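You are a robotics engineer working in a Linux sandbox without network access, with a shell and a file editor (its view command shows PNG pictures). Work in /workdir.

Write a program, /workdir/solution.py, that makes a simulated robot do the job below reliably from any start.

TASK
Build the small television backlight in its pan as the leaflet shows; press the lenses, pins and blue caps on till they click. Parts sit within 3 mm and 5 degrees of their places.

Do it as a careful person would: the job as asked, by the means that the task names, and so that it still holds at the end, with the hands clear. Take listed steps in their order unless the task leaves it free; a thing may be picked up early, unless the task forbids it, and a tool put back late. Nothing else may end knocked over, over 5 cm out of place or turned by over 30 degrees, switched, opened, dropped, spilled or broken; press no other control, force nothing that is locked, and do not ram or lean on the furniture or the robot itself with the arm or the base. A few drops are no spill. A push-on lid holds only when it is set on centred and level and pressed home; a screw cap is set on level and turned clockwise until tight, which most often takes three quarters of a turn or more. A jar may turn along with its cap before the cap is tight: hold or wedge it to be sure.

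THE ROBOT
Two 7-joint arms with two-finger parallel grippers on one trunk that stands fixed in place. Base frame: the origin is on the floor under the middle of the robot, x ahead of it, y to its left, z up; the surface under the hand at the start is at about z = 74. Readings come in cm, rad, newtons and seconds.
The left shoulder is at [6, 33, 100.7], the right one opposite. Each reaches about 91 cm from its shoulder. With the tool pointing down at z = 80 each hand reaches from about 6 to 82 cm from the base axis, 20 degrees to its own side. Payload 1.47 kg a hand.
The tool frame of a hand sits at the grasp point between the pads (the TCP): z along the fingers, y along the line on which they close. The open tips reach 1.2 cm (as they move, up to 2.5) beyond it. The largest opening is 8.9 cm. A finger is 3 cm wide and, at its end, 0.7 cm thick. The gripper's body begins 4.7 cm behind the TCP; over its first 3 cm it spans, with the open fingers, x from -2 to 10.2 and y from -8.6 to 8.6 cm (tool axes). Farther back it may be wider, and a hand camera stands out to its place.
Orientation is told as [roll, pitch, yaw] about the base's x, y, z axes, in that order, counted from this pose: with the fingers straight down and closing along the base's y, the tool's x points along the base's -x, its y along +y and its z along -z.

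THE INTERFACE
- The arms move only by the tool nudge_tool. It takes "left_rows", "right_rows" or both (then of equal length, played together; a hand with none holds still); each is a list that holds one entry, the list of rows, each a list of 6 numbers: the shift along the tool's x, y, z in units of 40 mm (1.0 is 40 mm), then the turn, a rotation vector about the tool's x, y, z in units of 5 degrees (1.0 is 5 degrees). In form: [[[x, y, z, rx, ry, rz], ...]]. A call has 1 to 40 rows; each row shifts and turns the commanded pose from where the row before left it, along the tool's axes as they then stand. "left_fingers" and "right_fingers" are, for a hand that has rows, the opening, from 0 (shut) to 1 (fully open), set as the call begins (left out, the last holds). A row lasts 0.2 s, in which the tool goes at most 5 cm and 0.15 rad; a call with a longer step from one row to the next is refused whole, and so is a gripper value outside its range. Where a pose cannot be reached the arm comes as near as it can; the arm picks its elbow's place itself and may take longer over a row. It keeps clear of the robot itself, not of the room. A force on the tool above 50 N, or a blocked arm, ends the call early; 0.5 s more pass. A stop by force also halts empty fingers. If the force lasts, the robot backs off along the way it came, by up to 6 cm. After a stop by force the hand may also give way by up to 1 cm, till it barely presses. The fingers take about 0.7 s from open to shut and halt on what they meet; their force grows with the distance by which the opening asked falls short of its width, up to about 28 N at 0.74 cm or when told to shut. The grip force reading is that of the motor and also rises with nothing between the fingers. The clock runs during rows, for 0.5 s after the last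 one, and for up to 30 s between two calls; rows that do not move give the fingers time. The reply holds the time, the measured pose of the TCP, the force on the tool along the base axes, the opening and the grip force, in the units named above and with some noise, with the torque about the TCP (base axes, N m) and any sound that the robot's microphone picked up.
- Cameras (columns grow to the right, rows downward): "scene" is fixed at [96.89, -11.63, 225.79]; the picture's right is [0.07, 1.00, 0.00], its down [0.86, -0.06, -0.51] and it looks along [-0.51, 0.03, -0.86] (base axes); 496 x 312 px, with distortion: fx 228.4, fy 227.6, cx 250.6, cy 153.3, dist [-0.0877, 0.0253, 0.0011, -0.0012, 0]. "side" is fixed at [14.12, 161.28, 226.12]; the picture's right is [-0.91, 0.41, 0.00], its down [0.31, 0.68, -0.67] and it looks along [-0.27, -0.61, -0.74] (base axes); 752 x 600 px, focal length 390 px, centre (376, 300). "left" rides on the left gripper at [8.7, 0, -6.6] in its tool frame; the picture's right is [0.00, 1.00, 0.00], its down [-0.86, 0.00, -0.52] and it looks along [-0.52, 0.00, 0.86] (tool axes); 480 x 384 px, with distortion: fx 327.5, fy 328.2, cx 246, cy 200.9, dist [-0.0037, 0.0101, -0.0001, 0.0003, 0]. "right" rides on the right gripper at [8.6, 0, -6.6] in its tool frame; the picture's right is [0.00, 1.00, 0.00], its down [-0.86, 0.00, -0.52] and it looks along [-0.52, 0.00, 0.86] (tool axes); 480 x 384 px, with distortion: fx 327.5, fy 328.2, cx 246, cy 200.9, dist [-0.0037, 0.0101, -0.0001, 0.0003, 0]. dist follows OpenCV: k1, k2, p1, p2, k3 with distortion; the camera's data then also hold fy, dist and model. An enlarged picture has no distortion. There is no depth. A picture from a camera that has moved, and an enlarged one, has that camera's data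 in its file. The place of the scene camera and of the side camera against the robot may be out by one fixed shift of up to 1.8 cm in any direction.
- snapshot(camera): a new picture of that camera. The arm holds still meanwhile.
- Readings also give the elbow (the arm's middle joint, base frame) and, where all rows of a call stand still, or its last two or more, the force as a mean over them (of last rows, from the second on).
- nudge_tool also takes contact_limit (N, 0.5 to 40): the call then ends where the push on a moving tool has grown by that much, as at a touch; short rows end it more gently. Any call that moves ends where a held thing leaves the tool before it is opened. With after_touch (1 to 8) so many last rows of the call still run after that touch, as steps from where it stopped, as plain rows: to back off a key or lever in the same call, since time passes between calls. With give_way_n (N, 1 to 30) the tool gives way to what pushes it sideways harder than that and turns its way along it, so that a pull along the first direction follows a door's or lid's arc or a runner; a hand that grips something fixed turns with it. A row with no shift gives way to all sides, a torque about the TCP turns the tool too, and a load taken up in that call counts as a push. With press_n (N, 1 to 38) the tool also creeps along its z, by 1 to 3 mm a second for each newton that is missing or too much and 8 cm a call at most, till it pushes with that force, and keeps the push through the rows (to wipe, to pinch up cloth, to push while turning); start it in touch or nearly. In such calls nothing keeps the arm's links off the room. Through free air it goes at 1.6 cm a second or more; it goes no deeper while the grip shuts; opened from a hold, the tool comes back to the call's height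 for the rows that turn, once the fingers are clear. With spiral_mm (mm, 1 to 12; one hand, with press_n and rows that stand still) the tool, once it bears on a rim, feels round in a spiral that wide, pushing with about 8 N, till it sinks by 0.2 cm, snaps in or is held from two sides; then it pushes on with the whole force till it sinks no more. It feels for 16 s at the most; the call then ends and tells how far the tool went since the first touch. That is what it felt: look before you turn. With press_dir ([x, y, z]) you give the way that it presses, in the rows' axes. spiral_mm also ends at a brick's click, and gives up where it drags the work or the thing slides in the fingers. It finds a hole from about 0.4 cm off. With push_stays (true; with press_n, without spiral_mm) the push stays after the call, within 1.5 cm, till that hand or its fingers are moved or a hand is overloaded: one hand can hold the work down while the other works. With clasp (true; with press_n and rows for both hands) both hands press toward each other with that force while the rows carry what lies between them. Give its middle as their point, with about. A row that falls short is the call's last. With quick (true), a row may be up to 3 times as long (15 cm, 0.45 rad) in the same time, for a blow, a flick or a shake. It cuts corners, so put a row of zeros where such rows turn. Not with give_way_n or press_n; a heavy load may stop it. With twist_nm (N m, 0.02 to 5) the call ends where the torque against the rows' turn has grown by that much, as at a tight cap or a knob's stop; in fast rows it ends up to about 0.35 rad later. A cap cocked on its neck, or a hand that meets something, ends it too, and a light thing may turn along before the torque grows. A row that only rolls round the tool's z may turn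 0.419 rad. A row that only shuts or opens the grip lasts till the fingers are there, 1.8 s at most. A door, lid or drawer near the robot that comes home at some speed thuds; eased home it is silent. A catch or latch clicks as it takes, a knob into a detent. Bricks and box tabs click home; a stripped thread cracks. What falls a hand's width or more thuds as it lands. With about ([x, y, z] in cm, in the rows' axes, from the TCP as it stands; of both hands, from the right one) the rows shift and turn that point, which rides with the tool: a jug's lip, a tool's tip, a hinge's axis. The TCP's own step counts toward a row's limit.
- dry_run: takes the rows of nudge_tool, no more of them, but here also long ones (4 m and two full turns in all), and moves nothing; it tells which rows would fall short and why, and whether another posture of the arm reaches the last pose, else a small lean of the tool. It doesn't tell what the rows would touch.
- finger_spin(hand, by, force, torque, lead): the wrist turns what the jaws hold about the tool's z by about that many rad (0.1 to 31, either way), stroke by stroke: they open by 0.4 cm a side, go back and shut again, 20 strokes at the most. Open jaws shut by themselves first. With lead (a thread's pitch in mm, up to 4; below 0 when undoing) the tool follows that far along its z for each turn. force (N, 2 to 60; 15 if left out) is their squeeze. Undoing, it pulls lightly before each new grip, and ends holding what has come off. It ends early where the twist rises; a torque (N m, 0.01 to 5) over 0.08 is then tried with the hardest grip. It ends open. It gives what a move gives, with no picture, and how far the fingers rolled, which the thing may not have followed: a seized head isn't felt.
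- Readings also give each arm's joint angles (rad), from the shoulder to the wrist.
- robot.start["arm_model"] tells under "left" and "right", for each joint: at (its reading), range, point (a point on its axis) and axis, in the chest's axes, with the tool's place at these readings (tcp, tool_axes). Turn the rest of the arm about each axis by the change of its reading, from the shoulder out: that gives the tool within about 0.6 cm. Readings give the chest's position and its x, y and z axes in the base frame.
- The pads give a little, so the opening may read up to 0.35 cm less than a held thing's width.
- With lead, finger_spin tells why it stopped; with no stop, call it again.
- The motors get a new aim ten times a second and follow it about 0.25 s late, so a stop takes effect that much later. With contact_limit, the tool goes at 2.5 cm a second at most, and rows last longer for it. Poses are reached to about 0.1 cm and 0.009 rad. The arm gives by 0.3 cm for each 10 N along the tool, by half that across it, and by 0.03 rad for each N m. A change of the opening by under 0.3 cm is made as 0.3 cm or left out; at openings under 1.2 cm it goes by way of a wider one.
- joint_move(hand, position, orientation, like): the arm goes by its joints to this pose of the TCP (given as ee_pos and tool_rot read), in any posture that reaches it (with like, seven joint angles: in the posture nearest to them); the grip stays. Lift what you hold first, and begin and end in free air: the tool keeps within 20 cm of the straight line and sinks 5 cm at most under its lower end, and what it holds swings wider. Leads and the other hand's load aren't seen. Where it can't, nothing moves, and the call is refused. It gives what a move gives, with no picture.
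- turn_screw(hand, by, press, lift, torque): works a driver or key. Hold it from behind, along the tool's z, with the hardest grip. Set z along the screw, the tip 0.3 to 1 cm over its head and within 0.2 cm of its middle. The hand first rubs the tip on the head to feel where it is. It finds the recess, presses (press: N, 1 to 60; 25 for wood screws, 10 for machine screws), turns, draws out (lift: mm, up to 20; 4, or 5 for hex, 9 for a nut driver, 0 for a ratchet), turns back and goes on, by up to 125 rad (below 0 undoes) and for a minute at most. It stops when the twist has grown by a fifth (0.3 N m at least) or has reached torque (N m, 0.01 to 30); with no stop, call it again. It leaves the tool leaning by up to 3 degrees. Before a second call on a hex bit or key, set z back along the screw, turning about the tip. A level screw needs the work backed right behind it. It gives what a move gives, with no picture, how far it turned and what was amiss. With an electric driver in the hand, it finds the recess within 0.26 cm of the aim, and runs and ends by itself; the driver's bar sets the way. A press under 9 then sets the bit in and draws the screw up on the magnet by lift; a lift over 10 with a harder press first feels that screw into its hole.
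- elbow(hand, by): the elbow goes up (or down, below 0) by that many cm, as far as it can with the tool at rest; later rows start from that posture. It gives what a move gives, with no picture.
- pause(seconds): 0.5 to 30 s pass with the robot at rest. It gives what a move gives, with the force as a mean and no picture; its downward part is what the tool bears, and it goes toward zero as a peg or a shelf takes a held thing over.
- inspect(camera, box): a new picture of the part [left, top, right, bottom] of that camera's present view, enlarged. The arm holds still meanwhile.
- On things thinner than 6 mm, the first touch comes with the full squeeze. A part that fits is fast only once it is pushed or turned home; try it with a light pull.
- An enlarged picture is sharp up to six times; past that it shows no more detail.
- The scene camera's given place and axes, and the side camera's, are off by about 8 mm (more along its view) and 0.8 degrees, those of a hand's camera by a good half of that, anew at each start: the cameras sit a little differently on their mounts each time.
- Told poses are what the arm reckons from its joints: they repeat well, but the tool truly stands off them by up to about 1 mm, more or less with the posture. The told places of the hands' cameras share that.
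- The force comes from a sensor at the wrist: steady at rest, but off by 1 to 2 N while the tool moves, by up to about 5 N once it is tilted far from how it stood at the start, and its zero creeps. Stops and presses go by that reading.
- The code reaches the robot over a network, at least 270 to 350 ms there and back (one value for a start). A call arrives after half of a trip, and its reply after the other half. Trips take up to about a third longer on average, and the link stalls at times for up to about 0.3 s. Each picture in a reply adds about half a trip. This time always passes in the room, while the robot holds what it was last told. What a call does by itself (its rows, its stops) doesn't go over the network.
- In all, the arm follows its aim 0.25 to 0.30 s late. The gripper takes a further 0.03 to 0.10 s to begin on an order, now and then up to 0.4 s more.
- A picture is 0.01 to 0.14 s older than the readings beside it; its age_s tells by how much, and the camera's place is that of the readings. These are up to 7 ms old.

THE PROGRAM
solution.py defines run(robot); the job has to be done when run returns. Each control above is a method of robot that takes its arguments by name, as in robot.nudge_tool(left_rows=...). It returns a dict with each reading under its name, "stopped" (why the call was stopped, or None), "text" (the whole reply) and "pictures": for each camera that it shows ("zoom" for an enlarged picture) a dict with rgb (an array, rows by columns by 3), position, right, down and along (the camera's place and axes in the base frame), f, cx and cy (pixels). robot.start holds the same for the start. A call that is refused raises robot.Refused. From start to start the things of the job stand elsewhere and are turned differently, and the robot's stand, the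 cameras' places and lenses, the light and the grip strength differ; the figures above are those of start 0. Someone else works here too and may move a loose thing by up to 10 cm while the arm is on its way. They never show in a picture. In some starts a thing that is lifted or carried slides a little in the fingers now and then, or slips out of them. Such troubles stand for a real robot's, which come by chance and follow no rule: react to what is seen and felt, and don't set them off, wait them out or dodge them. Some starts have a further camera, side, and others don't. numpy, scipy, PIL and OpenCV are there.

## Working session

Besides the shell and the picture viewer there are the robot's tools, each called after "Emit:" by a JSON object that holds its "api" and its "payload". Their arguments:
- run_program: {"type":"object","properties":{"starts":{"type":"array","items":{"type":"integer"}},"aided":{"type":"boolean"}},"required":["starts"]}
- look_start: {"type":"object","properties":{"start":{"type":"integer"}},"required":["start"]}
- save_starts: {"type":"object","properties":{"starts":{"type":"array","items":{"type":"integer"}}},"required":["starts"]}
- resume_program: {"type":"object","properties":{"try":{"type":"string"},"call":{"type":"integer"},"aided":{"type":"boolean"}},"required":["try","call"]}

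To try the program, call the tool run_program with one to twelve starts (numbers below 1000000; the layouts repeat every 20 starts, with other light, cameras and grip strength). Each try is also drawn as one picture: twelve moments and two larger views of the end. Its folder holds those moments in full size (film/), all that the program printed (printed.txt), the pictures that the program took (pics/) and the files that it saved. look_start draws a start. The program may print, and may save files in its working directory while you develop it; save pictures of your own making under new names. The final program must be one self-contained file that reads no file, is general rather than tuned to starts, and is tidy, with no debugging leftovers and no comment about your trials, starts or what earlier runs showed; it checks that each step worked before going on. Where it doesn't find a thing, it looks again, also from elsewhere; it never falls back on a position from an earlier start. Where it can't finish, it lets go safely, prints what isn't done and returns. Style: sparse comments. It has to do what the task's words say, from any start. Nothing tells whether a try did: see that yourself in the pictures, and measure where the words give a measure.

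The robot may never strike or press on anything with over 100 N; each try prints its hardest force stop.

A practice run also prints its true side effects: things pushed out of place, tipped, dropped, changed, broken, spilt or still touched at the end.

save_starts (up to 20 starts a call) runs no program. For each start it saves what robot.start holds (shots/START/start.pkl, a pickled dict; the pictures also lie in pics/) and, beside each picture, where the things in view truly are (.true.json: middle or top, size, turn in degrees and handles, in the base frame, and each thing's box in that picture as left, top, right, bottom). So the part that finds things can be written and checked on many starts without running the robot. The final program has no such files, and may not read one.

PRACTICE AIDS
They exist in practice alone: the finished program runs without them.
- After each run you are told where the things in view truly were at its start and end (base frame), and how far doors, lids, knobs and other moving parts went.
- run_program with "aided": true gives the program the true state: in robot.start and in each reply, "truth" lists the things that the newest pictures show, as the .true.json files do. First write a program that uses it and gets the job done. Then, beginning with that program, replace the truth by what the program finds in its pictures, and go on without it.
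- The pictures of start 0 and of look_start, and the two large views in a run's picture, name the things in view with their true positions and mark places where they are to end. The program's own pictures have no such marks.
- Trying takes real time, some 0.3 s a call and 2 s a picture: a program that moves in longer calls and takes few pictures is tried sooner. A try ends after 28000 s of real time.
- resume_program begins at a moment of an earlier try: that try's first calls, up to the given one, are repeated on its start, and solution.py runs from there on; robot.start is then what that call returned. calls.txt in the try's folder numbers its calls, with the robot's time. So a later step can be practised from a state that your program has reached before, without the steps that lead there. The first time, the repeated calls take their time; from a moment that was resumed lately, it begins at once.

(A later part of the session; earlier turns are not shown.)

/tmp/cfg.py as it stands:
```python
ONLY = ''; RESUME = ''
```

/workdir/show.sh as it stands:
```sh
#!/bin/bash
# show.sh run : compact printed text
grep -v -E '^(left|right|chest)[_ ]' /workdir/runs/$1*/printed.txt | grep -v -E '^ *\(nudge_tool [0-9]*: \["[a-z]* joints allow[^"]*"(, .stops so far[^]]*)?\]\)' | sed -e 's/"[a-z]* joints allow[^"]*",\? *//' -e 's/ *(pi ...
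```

```bash
cd /workdir; head -2 runs/020_start32/printed.txt; for s in 32 37 25 35; do echo $s; ./show.sh 020_start$s | grep -E 'OK|FAIL|lost' | sort -k3,3 -k2,2 -k1,1 | sed -e 's/\[.* \([-.0-9]*\)\]/f\1/' -e 's/roll/r/' | tr '\n' '|'; echo; done
```

```text
left [-0.3  -0.08 -0.09  2.23  0.14  0.76 -0.47]
right [-0.32 -0.08 -0.07  2.23  0.14  0.75 -0.48]
32
15 .0 direct h -.03 r -.17 f.8 w 1.77 g 27.8 -> 1.77 OK|25 .0 direct h -.01 r .11 f.9 w 1.77 g 28.0 -> 1.77 OK|35 .0 direct h -.03 r -.23 f.3 w 1.77 g 28.1 -> 1.77 OK|45 .0 direct h .01 r .17 f.7 w .00 g 21.5 -> .00 FAIL|15 .3 direct h -.02 r .00 f4.9 w 1.71 g 27.6 -> 1.71 OK|25 .3 direct h -.01 r .00 f5.9 w 1.77 g 28.0 -> .00 FAIL|35 .3 direct h -.01 r -.11 f5.7 w 1.80 g 27.6 -> 1.80 OK|45 .3 direct h -.05 r -.11 f5.5 w 1.80 g 25.4 -> 1.80 OK|15 .0 soft h -.03 r .00 f.7 w 1.77 g 14.8 -> 1.77 OK|25 .0 soft h -.01 r .23 f.5 w 1.77 g 14.2 -> 1.77 OK|35 .0 soft h -.04 r .11 f.5 w 1.80 g 15.0 -> 1.80 OK|45 .0 soft h -.07 r .00 f.7 w 1.80 g 16.8 -> 1.80 OK|15 .3 soft h -.00 r -.11 f w 1.77 g 14.7 -> 1.77 OK|25 .3 soft h -.02 r -.23 f w 1.80 g 15.4 -> 1.36 FAIL|35 .3 soft h -.04 r .00 f5.9 w 1.80 g 16.3 -> 1.80 OK|45 .3 soft h -.04 r .00 f5.8 w 1.80 g 16.9 -> 1.80 OK|15 .0 two h -.02 r .00 f.5 w 1.71 g 27.3 -> 1.71 OK|25 .0 two h .01 r -.11 f.6 w 1.77 g 26.1 -> 1.77 OK|35 .0 two h -.04 r -.23 f1.4 w 1.80 g 27.8 -> .00 FAIL|45 .0 two h -.00 r -.11 f.8 w 1.80 g 26.5 -> 1.80 OK|15 .3 two h -.01 r -.11 f5.5 w 1.77 g 26.3 -> 1.77 OK|25 .3 two h -.01 r -.29 f5.3 w 1.80 g 26.5 -> 1.80 OK|35 .3 two h -.05 r -.29 f5.8 w 1.80 g 27.9 -> 1.67 OK|45 .3 two h -.02 r -.00 f5.1 w 1.80 g 25.4 -> 1.80 OK|
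37
15 .0 direct h -.06 r .17 f.2 w 1.72 g 28.4 -> 1.72 OK|25 .0 direct h .19 r -.11 f.7 w .64 g 27.4 -> .20 FAIL|35 .0 direct h -.03 r -.11 f.9 w 1.80 g 27.9 -> 1.80 OK|45 .0 direct h -.04 r -.11 f.7 w 1.80 g 27.7 -> 1.80 OK|15 .3 direct h .28 r .11 f2.9 w .64 g 27.2 -> .24 FAIL|25 .3 direct h .28 r -.17 f.1 w .52 g 26.3 -> .24 FAIL|35 .3 direct h .19 r -.11 f3.3 w .68 g 27.9 -> .24 FAIL|45 .3 direct h .19 r -.17 f2.8 w .68 g 27.5 -> .24 FAIL|15 .0 soft h .14 r .29 f.8 w 1.28 g .0 -> 1.28 FAIL|25 .0 soft h .18 r .11 f.9 w 1.40 g .1 -> 1.40 FAIL|35 .0 soft h .19 r -.11 f.6 w 1.28 g .1 -> 1.28 FAIL|45 .0 soft h .18 r .29 f.6 w 1.32 g .0 -> 1.32 FAIL|15 .3 soft h .17 r -.11 f2.6 w 1.32 g .4 -> 1.32 FAIL|25 .3 soft h .18 r -.29 f3.2 w 1.32 g .2 -> 1.32 FAIL|35 .3 soft h .04 r .00 f2.7 w 1.44 g 2.2 -> 1.40 FAIL|45 .3 soft h .19 r -.11 f3.4 w 1.40 g .0 -> 1.40 FAIL|15 .0 two h .02 r .34 f.8 w .28 g 24.1 -> .16 FAIL|25 .0 two h .18 r .00 f.6 w .64 g 27.3 -> .20 FAIL|35 .0 two h -.06 r -.11 f.3 w 1.76 g 25.9 -> 1.76 OK|45 .0 two h -.02 r .40 f.2 w 1.80 g 27.8 -> .00 FAIL|15 .3 two h .17 r -.11 f2.4 w .68 g 27.5 -> .24 FAIL|25 .3 two h -.04 r -.11 f3.2 w 1.76 g 25.1 -> 1.76 OK|35 .3 two h .19 r .23 f2.9 w .68 g 27.3 -> .24 FAIL|45 .3 two h -.03 r -.00 f3.5 w 1.80 g 28.1 -> 1.80 OK|
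25
15 .0 direct h -.05 r .00 f.2 w 1.76 g 28.2 -> 1.76 OK|25 .0 direct h -.05 r -.23 f.8 w 1.76 g 27.5 -> 1.76 OK|35 .0 direct h -.03 r .00 f.9 w 1.76 g 28.2 -> 1.76 OK|45 .0 direct h -.01 r -.11 f.5 w 1.79 g 27.9 -> 1.79 OK|15 .3 direct h -.04 r -.23 f w 1.76 g 28.2 -> 1.76 OK|25 .3 direct h -.03 r -.06 f w 1.76 g 28.3 -> 1.76 OK|35 .3 direct h -.03 r .00 f5.7 w 1.76 g 27.8 -> 1.76 OK|45 .3 direct h -.03 r -.11 f6.1 w 1.79 g 27.7 -> 1.79 OK|15 .0 soft h -.03 r .11 f.6 w 1.76 g 10.2 -> 1.76 OK|25 .0 soft h -.05 r -.29 f.6 w 1.76 g 9.6 -> 1.76 OK|35 .0 soft h -.05 r .06 f.1 w 1.79 g 11.3 -> 1.79 OK|45 .0 soft h -.04 r -.00 f.6 w 1.79 g 11.0 -> 1.79 OK|15 .3 soft h -.05 r -.29 f4.7 w 1.76 g 10.5 -> 1.76 OK|25 .3 soft h -.04 r .00 f5.6 w 1.79 g 10.2 -> 1.79 OK|35 .3 soft h -.02 r -.11 f5.5 w 1.79 g 10.2 -> 1.79 OK|45 .3 soft h -.02 r .00 f5.9 w 1.79 g 11.8 -> 1.79 OK|15 .0 two h -.05 r -.11 f.2 w 1.76 g 28.3 -> 1.76 OK|25 .0 two h -.03 r .00 f.4 w 1.76 g 24.6 -> 1.76 OK|35 .0 two h -.03 r -.29 f.7 w 1.76 g 26.3 -> 1.76 OK|45 .0 two h -.02 r .11 f.9 w 1.79 g 25.6 -> 1.79 OK|15 .3 two h -.06 r -.11 f4.9 w 1.76 g 26.1 -> 1.76 OK|25 .3 two h -.03 r .00 f5.1 w 1.76 g 26.3 -> 1.76 OK|35 .3 two h -.06 r -.29 f5.7 w 1.79 g 28.2 -> 1.79 OK|45 .3 two h -.03 r -.40 f6.3 w 1.79 g 25.6 -> 1.79 OK|
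35
lost|25 .3 soft h -.09 r .00 f5.4 w 1.80 g 9.6 -> 1.80 OK|
```

View /workdir/out/m.png

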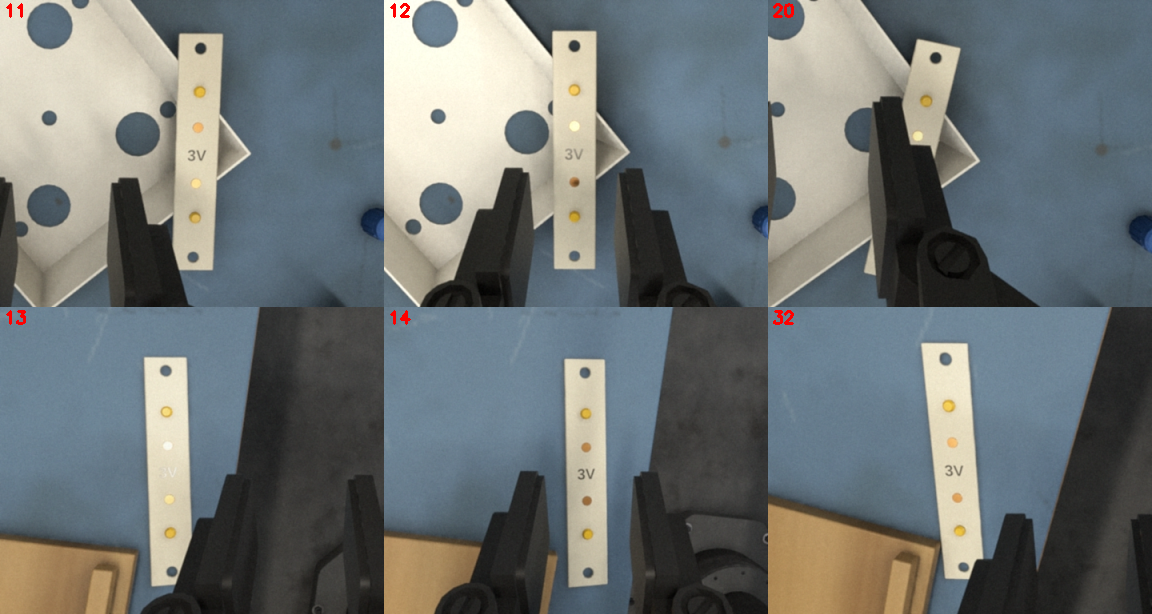

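```bash
cd /workdir; ls; wc -l src/*.py dev/*.py; cat build.sh mk.sh show.sh
```

```text
alltruth.txt
build.sh
dev
mk.sh
mont.py
out
pics
probe_base.py
runs
shots
show.sh
solution.py
src
start0
   113 src/10_geometry.py
    60 src/20_view.py
   170 src/22_edges.py
    98 src/24_parts.py
    55 src/25_heights.py
   250 src/26_survey.py
    89 src/28_bench.py
   235 src/30_hand.py
   228 src/34_grasps.py
   111 src/40_moves.py
    94 src/42_measure.py
   209 src/44_job.py
    17 dev/boardfit.py
    46 dev/close.py
    37 dev/data.py
    30 dev/dims.py
    15 dev/draw.py
     9 dev/ed.py
    22 dev/fing0.py
    23 dev/fing1.py
    24 dev/fing2.py
    19 dev/mosaic.py
    16 dev/mounts.py
    57 dev/p_close.py
    33 dev/p_comp.py
   105 dev/p_dev.py
    33 dev/p_flat.py
    16 dev/p_ramp.py
    18 dev/pan0.py
    25 dev/pan1.py
    25 dev/rv.py
    37 dev/shapefit.py
    13 dev/t_bench.py
    13 dev/t_large.py
    26 dev/t_plan.py
    18 dev/t_small.py
    14 dev/t_spots.py
    11 dev/t_strips.py
  2414 total
#!/bin/bash
# build.sh [extra files]: concatenates src/*.py (or only those below 40 when extras are given) into solution.py
cd /workdir
python3 - "$@" <<'PY'
import sys,glob
fs=sorted(glob.glob('src/*.py'))
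out='\n\n\n'.join(open(f).read().strip('\n') for f in fs+sys.argv[1:])+'\n'
compile(out,'solution.py','exec'); open('solution.py','w').write(out); print(len(out.split('\n')),'lines')
PY
#!/bin/bash
# mk.sh "only kinds" [resume state file] : dev build
cd /workdir; echo "ONLY = '$1'; RESUME = '$2'" > /tmp/cfg.py; ./build.sh dev/p_dev.py /tmp/cfg.py ${@:3}
#!/bin/bash
# show.sh run : compact printed text
grep -v -E '^(left|right|chest)[_ ]' /workdir/runs/$1*/printed.txt | grep -v -E '^ *\(nudge_tool [0-9]*: \["[a-z]* joints allow[^"]*"(, .stops so far[^]]*)?\]\)' | sed -e 's/"[a-z]* joints allow[^"]*",\? *//' -e 's/ *(pic \([0-9]*\) call [0-9]*)/#\1/' | tr '\n' '~' | sed -e 's/\(#[0-9]*\)~/\1 /g' | tr '~' '\n' | sed -e 's/  */ /g' -e 's/\(\.[0-9][0-9]\)[0-9]*/\1/g' -e 's/\b0\././g' | cut -c1-${W:-200}
```

```bash
cd /workdir; cat src/10_geometry.py src/20_view.py src/30_hand.py
```

```text
"""Builds the small television backlight: strips, lenses, reflector, pins, diffuser, frame, caps."""
import copy
import functools
import itertools

import cv2
import numpy as np
from scipy.optimize import least_squares
from scipy.spatial.transform import Rotation

UP = np.array([0.0, 0.0, 1.0])
EX, EY = np.array([1.0, 0.0, 0.0]), np.array([0.0, 1.0, 0.0])


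def vec(*a):
    return np.array(a, float)


def unit(v):
    return v / (np.linalg.norm(v, axis=-1, keepdims=True) + 1e-12)


def norm(v):
    return float(np.linalg.norm(v))


def turn(rotvec):
    return cv2.Rodrigues(np.asarray(rotvec, float))[0]


def rotvec_of(rot):
    return Rotation.from_matrix(rot).as_rotvec()


def rot_x(deg):
    return turn(EX * np.radians(deg))


def rot_y(deg):
    return turn(EY * np.radians(deg))


def rot_z(deg):
    return turn(UP * np.radians(deg))


def wrap(deg, period=360.0):
    return (deg + period / 2) % period - period / 2


def heading(v):
    return float(np.degrees(np.arctan2(v[1], v[0])))


def angle(a, b):
    return float(np.degrees(np.arccos(np.clip(unit(a) @ unit(b), -1, 1))))


def flat(v):
    return vec(v[0], v[1], 0.0)


def aim(az, tilt=0.0, roll=0.0):
    """Tool axes with the camera side facing azimuth az; a positive tilt raises that side."""
    return rot_z(az) @ np.diag([1.0, -1.0, -1.0]) @ rot_y(tilt) @ rot_x(roll)


def upright(axis):
    """The smallest rotation that takes z to axis."""
    k = np.cross(UP, axis)
    if norm(k) < 1e-6:
        return np.eye(3) if axis[2] > 0 else rot_x(180)
    return turn(unit(k) * np.radians(angle(UP, axis)))


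class Pose:
    def __init__(self, p=(0, 0, 0), rot=None):
        self.p = np.array(p, float)
        self.R = np.eye(3) if rot is None else np.array(rot, float)

    def __call__(self, points):
        return np.asarray(points, float) @ self.R.T + self.p

    def __matmul__(self, other):
        return Pose(self(other.p), self.R @ other.R)

    def inv(self):
        return Pose(-self.R.T @ self.p, self.R.T)

    def shifted(self, d):
        return Pose(self.p + d, self.R)

    def stepped(self, x):
        return Pose(self.p + x[:3], turn(x[3:6]) @ self.R)

    @property
    def yaw(self):
        return heading(self.R[:, 0])

    @property
    def axis(self):
        return self.R[:, 2]


def lying(x, y, z, yaw=0.0):
    return Pose((x, y, z), rot_z(yaw))


def box_points(low, high, step):
    """Points on the faces of a box."""
    axes = [np.linspace(a, b, max(2, int(np.ceil((b - a) / step)) + 1)) for a, b in zip(low, high)]
    grid = np.stack(np.meshgrid(*axes, indexing="ij"), -1).reshape(-1, 3)
    return grid[np.any(np.isclose(grid, low) | np.isclose(grid, high), axis=1)]
class View:
    """A picture with its camera; pose maps camera axes (right, down, along) to the base frame."""

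    def __init__(self, pic, fix=None):
        self.rgb = np.ascontiguousarray(pic["rgb"][..., :3])
        self.f = vec(pic["f"], pic.get("fy") or pic["f"])
        self.c = vec(pic["cx"], pic["cy"]) - 0.5
        dist = pic.get("dist")
        self.dist = np.zeros(5) if dist is None else np.array(dist, float)
        axes = np.array([pic["right"], pic["down"], pic["along"]], float).T
        self.told = Pose(pic["position"], Rotation.from_matrix(axes).as_matrix())
        self.pose = self.told if fix is None else self.told @ fix
        self.size = vec(self.rgb.shape[1], self.rgb.shape[0])
        self.hidden = np.zeros(self.rgb.shape[:2], np.uint8)
        self.blurs = {}

    def pixels(self, q):
        xy = q[..., :2] / np.maximum(q[..., 2:], 1e-3)
        if self.dist.any():
            k1, k2, p1, p2, _ = self.dist
            x, y = xy[..., 0], xy[..., 1]
            r2 = np.minimum(x * x + y * y, 2.0)
            radial = 1 + k1 * r2 + k2 * r2 * r2
            xy = np.stack([x * radial + 2 * p1 * x * y + p2 * (r2 + 2 * x * x),
                           y * radial + p1 * (r2 + 2 * y * y) + 2 * p2 * x * y], -1)
        return xy * self.f + self.c

    def project(self, points):
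        return self.pixels((np.asarray(points, float) - self.pose.p) @ self.pose.R)

    def rays(self, uv):
        uv = np.asarray(uv, float)
        q = np.concatenate([(uv - self.c) / self.f, np.ones(uv.shape[:-1] + (1,))], -1)
        for _ in range(3 if self.dist.any() else 0):
            q[..., :2] += (uv - self.pixels(q)) / self.f
        return unit(q @ self.pose.R.T)

    def at_height(self, uv, z):
        d = self.rays(uv)
        return self.pose.p + d * ((z - self.pose.p[2]) / np.minimum(d[..., 2:], -1e-3))

    def holds(self, uv, margin=0.0):
        inside = np.all((uv >= margin) & (uv <= self.size - 1 - margin), axis=-1)
        k = np.clip(np.round(uv), 0, self.size - 1).astype(int)
        return inside & (self.hidden[k[..., 1], k[..., 0]] == 0)

    def cover(self, points):
        """Leaves out what lies behind the hull of these points."""
        uv = np.round(np.clip(self.project(points), -9e3, 9e3)).astype(np.int32)
        cv2.fillConvexPoly(self.hidden, cv2.convexHull(uv), 1)

    def sample(self, uv, blur=0.0):
        blur = round(blur, 1)
        if blur not in self.blurs:
            image = self.rgb.astype(np.float32)
            self.blurs[blur] = cv2.GaussianBlur(image, (0, 0), blur) if blur else image
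        uv = np.clip(uv, -5, 2000).astype(np.float32)
        grid = uv.reshape(len(uv), -1, 2)
        out = cv2.remap(self.blurs[blur], grid, None, cv2.INTER_LINEAR, borderMode=cv2.BORDER_REPLICATE)
        return out.reshape(uv.shape[:-1] + (3,))
OPEN = 8.9


def tip_at(width):
    """How far the fingertips stand beyond the TCP at this opening."""
    return -2.85 + np.sqrt(5.4 ** 2 - (width / 2 - 0.95) ** 2)


def hand_boxes(width):
    """The hand as boxes (low corner, high corner) in tool axes, the two finger plates first."""
    h, tip = width / 2, tip_at(width)
    halves = [((-1.5, h, tip - 4.0), (1.5, h + 0.76, tip)),
              ((-1.0, h, tip - 4.5), (1.0, h + 1.4, tip - 1.1)),
              ((-1.6, h, tip - 5.5), (1.6, h + 2.4, tip - 3.2)),
              ((-1.8, h, -5.5), (1.8, 5.5 + 0.35 * width, tip - 5.2))]
    boxes = [box for a, b in halves for box in ((a, b), ((a[0], -b[1], a[2]), (b[0], -a[1], b[2])))]
    boxes += [((-2.2, -6.0, -8.0), (2.2, 6.0, -4.7)), ((2.2, -4.6, -10.0), (10.4, 4.6, -4.7)),
              ((-4.0, -5.5, -24.0), (4.0, 5.5, -8.0))]
    return [(np.array(a, float), np.array(b, float)) for a, b in boxes]


@functools.lru_cache(None)
def hand_points(shut, wide):
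    """Points on the hand while it closes from wide to shut: those near the fingertips, and the others."""
    boxes = hand_boxes(wide)
    tip = (tip_at(shut) + tip_at(wide)) / 2
    near = np.vstack([box_points(vec(-1.5, shut / 2 + 0.13, tip - 2.5), vec(1.5, wide / 2 + 0.76, tip), 0.22),
                      box_points(boxes[2][0] + (0, 0.76, 1.4), boxes[2][1], 0.3)])
    return np.vstack([near, near * vec(1, -1, 1)]), np.vstack([box_points(a, b, 1.1) for a, b in boxes[4:]])


def open_fingers():
    h, tip = 4.44, 1.27
    one = np.vstack([line((1.5, h + 0.753, tip - 1.7), (1.5, h + 0.753, tip - 0.4), -1, step=0.16),
                     line((1.4, h + 0.62, tip - 0.12), (1.4, h + 0.28, tip - 0.12), -1, step=0.06),
                     line((0.9, h + 0.046, tip - 0.12), (-0.9, h + 0.046, tip - 0.12), -1, step=0.18),
                     line((-1.45, h - 0.007, tip - 0.7), (-1.45, h - 0.007, tip - 2.8), -1, step=0.2)])
    return Shape(one, one * vec(1, -1, 1, 1, -1, 1, -1, 1, 1, 1))


def attitude(rot):
    """The (az, tilt, roll) that aim turns into these axes."""
    az, tilt, roll = Rotation.from_matrix(rot @ np.diag([1.0, -1.0, -1.0])).as_euler("ZYX", degrees=True)
    return vec(az, -tilt, roll)


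class Arm:
    def __init__(self, robot, side):
        self.robot, self.side = robot, side
        self.sign = 1 if side == "left" else -1
        self.shoulder = vec(*robot.start["chest position"]) + robot.start["arm_model"][side]["point"][0]
        self.clicked = False
        self.read(robot.start)
        self.goal = self.at
        self.asked = OPEN
        self.lens = View(robot.start["pictures"][side])
        self.mount = self.at.inv() @ self.lens.told
        self.fix, self.calibrated = Pose(), False
        self.load = self.hold = self.grasp = self.wanted = None

    def read(self, reply):
        value = lambda name: np.array(reply[f"{self.side}_{name}"], float)
        rot = Rotation.from_euler("xyz", value("tool_rot")).as_matrix() @ np.diag([-1.0, 1.0, -1.0])
        self.at = Pose(value("ee_pos"), rot)
        self.width, self.force, self.joints = float(value("grip_width")), value("force"), value("joint angles")
        self.reply = reply
        self.clicked |= any(row.startswith("heard") and ("snap" in row or "click" in row) for row in reply["text"].splitlines())

    @property
    def eye(self):
        return self.mount @ self.fix

    def bearing(self, p):
        return heading(p - self.shoulder)

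    def posture(self, p, rot):
        """For many tool poses, with the elbow up: the reach to spare, the wrist's place, its bend and its twist."""
        z, dot = rot[:, :, 2], lambda a, b: np.sum(a * b, axis=1, keepdims=True)
        hub = p - 24.68 * z
        fore = unit(hub - self.shoulder)
        for k in range(3):
            ahead = unit(fore - dot(fore, z) * z)
            d = hub - 7.6 * ahead - self.shoulder
            span = np.sqrt(dot(d, d))
            slack = 64.89 - span[:, 0] if k == 0 else slack
            along = np.clip((span ** 2 + 29.76 ** 2 - 35.12 ** 2) / (2 * span), -29.76, 29.76)
            fore = unit(d - along * d / span - np.sqrt(29.76 ** 2 - along ** 2) * unit(UP - d * d[:, 2:] / span ** 2))
        bend = np.degrees(np.arccos(np.clip(dot(fore, z)[:, 0], -1, 1)))
        twist = np.degrees(np.arctan2(dot(ahead, rot[:, :, 1]), dot(ahead, rot[:, :, 0]))[:, 0])
        return slack, self.shoulder + d, bend, twist

    def strain(self, p, rot):
        """How awkward each of these tool poses is; infinite where the arm can't take it."""
        slack, _, bend, twist = self.posture(p, rot)
        cost = (twist / 110) ** 4 + 0.4 * np.maximum(4 - slack, 0) + 0.08 * np.maximum(22 - bend, 0)
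        return np.where((slack > 0.8) & (np.abs(twist) < 145), cost, np.inf)

    def clearance(self, heights, tool, shut, wide):
        """By how much the hand stands clear above everything at this pose."""
        near, far = hand_points(round(shut, 1), round(wide, 1))
        gap = heights.gap(tool(near))
        if gap < -2.5:
            return gap
        wrist = self.posture(tool.p[None], tool.R[None])[1] + disc(5.0, -5.5)[::151]
        return min(gap, heights.gap(tool(far), True) - 0.3, heights.gap(wrist, True) - 1.0)

    def play(self, poses, width=None, rest=0, **options):
        """Runs the tool through the poses, one a row; returns whether it got to the end."""
        if width is not None:
            self.asked = width
            options[f"{self.side}_fingers"] = float(np.clip(width / OPEN, 0, 1))
        poses = list(poses) + [poses[-1] if poses else self.goal] * rest
        self.wanted = poses[-1]
        for k in range(0, len(poses), 40):
            rows = []
            for pose in poses[k:k + 40]:
                step = self.goal.inv() @ pose
                rows.append([float(v) for v in np.r_[step.p / 4, np.degrees(rotvec_of(step.R)) / 5]])
                self.goal = pose
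            self.read(self.robot.nudge_tool(**{f"{self.side}_rows": [rows]}, **options))
            if self.reply["stopped"] or "press_n" in options or "out of reach" in self.reply["text"]:
                self.goal = self.at
                return False
        if norm(self.at.p - self.goal.p) > 0.3 and norm(self.force) < 3.5:
            self.goal = self.at
        return True

    def path(self, start, end, step=4.0, pivot=None):
        """Poses from start to end; the pivot (tool axes) goes straight and the wrist turns its safe way round."""
        pivot = vec(0, 0, 2.5) if pivot is None else pivot
        a, b = attitude(start.R), attitude(end.R)
        for angles, pose in ((a, start), (b, end)):
            bearing = self.bearing(pose.p)
            angles[0] = bearing + wrap(angles[0] - bearing)
        p, q = start(pivot), end(pivot)
        n = int(max(1, np.ceil(norm(q - p) / step), np.ceil(np.abs(b - a).sum() / 7.5)))
        rots = [(t, aim(*(a + t * (b - a)))) for t in np.arange(1, n + 1) / n]
        return [Pose(p + t * (q - p) - rot @ pivot, rot) for t, rot in rots]

    def move(self, *poses, step=4.0, pivot=None, **options):
        ends = (self.goal,) + poses
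        return self.play([p for a, b in zip(ends, poses) for p in self.path(a, b, step, pivot)], **options)

    def settle(self, pose, points, tolerance):
        """Takes out what the arm falls short of the pose by, as felt at these points of the tool."""
        point = points.mean(0)
        for gain in (0.9, 0.7, 0.5, 0.5):
            miss, twist = pose(point) - self.at(point), rotvec_of(pose.R @ self.at.R.T)
            misses = np.abs(pose(points) - self.at(points)).max(0)
            if norm(miss) > 1.0 or norm(misses[:2]) < tolerance and misses[2] < 0.15:
                break
            rot = turn(gain * twist) @ self.goal.R
            self.play([Pose(self.goal(point) + gain * miss - rot @ point, rot)])

    def lower(self, depth, step, limit, sway=0.0):
        """Goes down, circling by the sway, till the depth or a touch; returns whether it touched."""
        n = max(1, int(np.ceil(depth / step)))
        start = self.goal
        rows = [start.shifted(rot_z(50 * k) @ EX * sway * min(1, k / 3, (n - k) / 3) - depth * k / n * UP) for k in range(1, n + 1)]
        return not self.play(rows, contact_limit=limit)

    def press(self, force, rows, **options):
        """Pushes down; aiming a little toward the shoulder makes up for the slant at which the arm gives."""
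        way = unit(-UP - 0.36 * unit(flat(self.at.p - self.shoulder)))
        self.play([], rest=rows, press_n=force, press_dir=(way @ self.goal.R).tolist(), **options)

    def grip(self, width):
        self.play([], width=width, rest=3 + int(abs(width - self.width) / 2.5))

    def take(self, thing, hold, grasp):
        self.load, self.hold, self.grasp, self.held_width = thing, hold, grasp, self.width

    def release(self, spare):
        self.load = None
        self.grip(self.width + spare)

    def check_load(self):
        if self.load and self.width < min(self.held_width, self.grasp.width) - 0.45:
            self.load.pose, self.load = self.at @ self.hold, None
            raise Setback("it slipped out of the fingers")

    def is_at(self, pose):
        return norm(self.at.p - pose.p) < 0.7 and norm(rotvec_of(self.at.R @ pose.R.T)) < 0.05

    def unwind(self, pose):
        """Goes to the pose by the joints, with the elbow up and the wrist untwisted."""
        bearing = self.bearing(pose.p)
        twist = wrap(attitude(pose.R)[0] - bearing)
        like = [-self.sign * np.radians(bearing), 0.2, 0.0, 2.0, 0.0, 0.8, self.sign * np.radians(twist)]
        rpy = Rotation.from_matrix(pose.R @ np.diag([-1.0, 1.0, -1.0])).as_euler("xyz")
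        self.read(self.robot.joint_move(hand=self.side, position=pose.p.tolist(), orientation=rpy.tolist(),
                                        like=[float(v) for v in like]))
        self.goal = self.at

    def picture(self, points=None, margin=0.0):
        """A new view, enlarged about the points if there are any."""
        if points is None:
            pic = self.robot.snapshot(camera=self.side)["pictures"][self.side]
        else:
            lens = self.lens
            q = (self.at @ self.eye).inv()(np.reshape(points, (-1, 3)))
            uv, pad = lens.pixels(q), margin * lens.f[0] / max(q[:, 2].min(), 5)
            size = lens.size * np.clip(np.max((np.ptp(uv, axis=0) + 2 * pad) / lens.size), 1 / 6, 1)
            low = np.clip((uv.min(0) + uv.max(0) - size) / 2, 0, lens.size - size)
            box = [int(round(v)) for v in (*low, *(low + size))]
            pic = self.robot.inspect(camera=self.side, box=box)["pictures"]["zoom"]
        view = View(pic, self.fix)
        view.tool = view.told @ self.mount.inv()
        self.mask(view)
        return view

    def mask(self, view):
        view.hidden[:] = 0
        for low, high in hand_boxes(self.width)[:8]:
            view.cover((view.pose @ self.eye.inv())(box_points(low - 0.02, high + 0.02, 9.0)))

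    def calibrate(self, views):
        """Finds how the camera truly sits from the outline of the open fingers in these views."""
        fingers = open_fingers()
        for view in views:
            view.hidden[:] = 0
        scene = lambda x: [(v, (self.mount @ Pose().stepped(x)).inv(), fingers) for v in views]
        x, traces, _ = align(scene, [0.35, 0.35, 0.7, 0.008, 0.008, 0.008], (1.8, 0.4, 0.15, 0.1), 3000)
        score = support(traces)[0]
        if score > 0.55:
            self.fix, self.calibrated = Pose().stepped(x), True
        for view in views:
            view.pose = view.told @ self.fix
            self.mask(view)

    def facing(self, point, az, tilt, distance, low=0.0):
        """The tool pose from which the camera sees the point at this distance, low degrees under its middle."""
        rot = aim(az, tilt)
        ray = self.eye.R @ vec(0, np.sin(np.radians(low)), np.cos(np.radians(low)))
        return Pose(point - rot @ (self.eye.p + distance * ray), rot)
```

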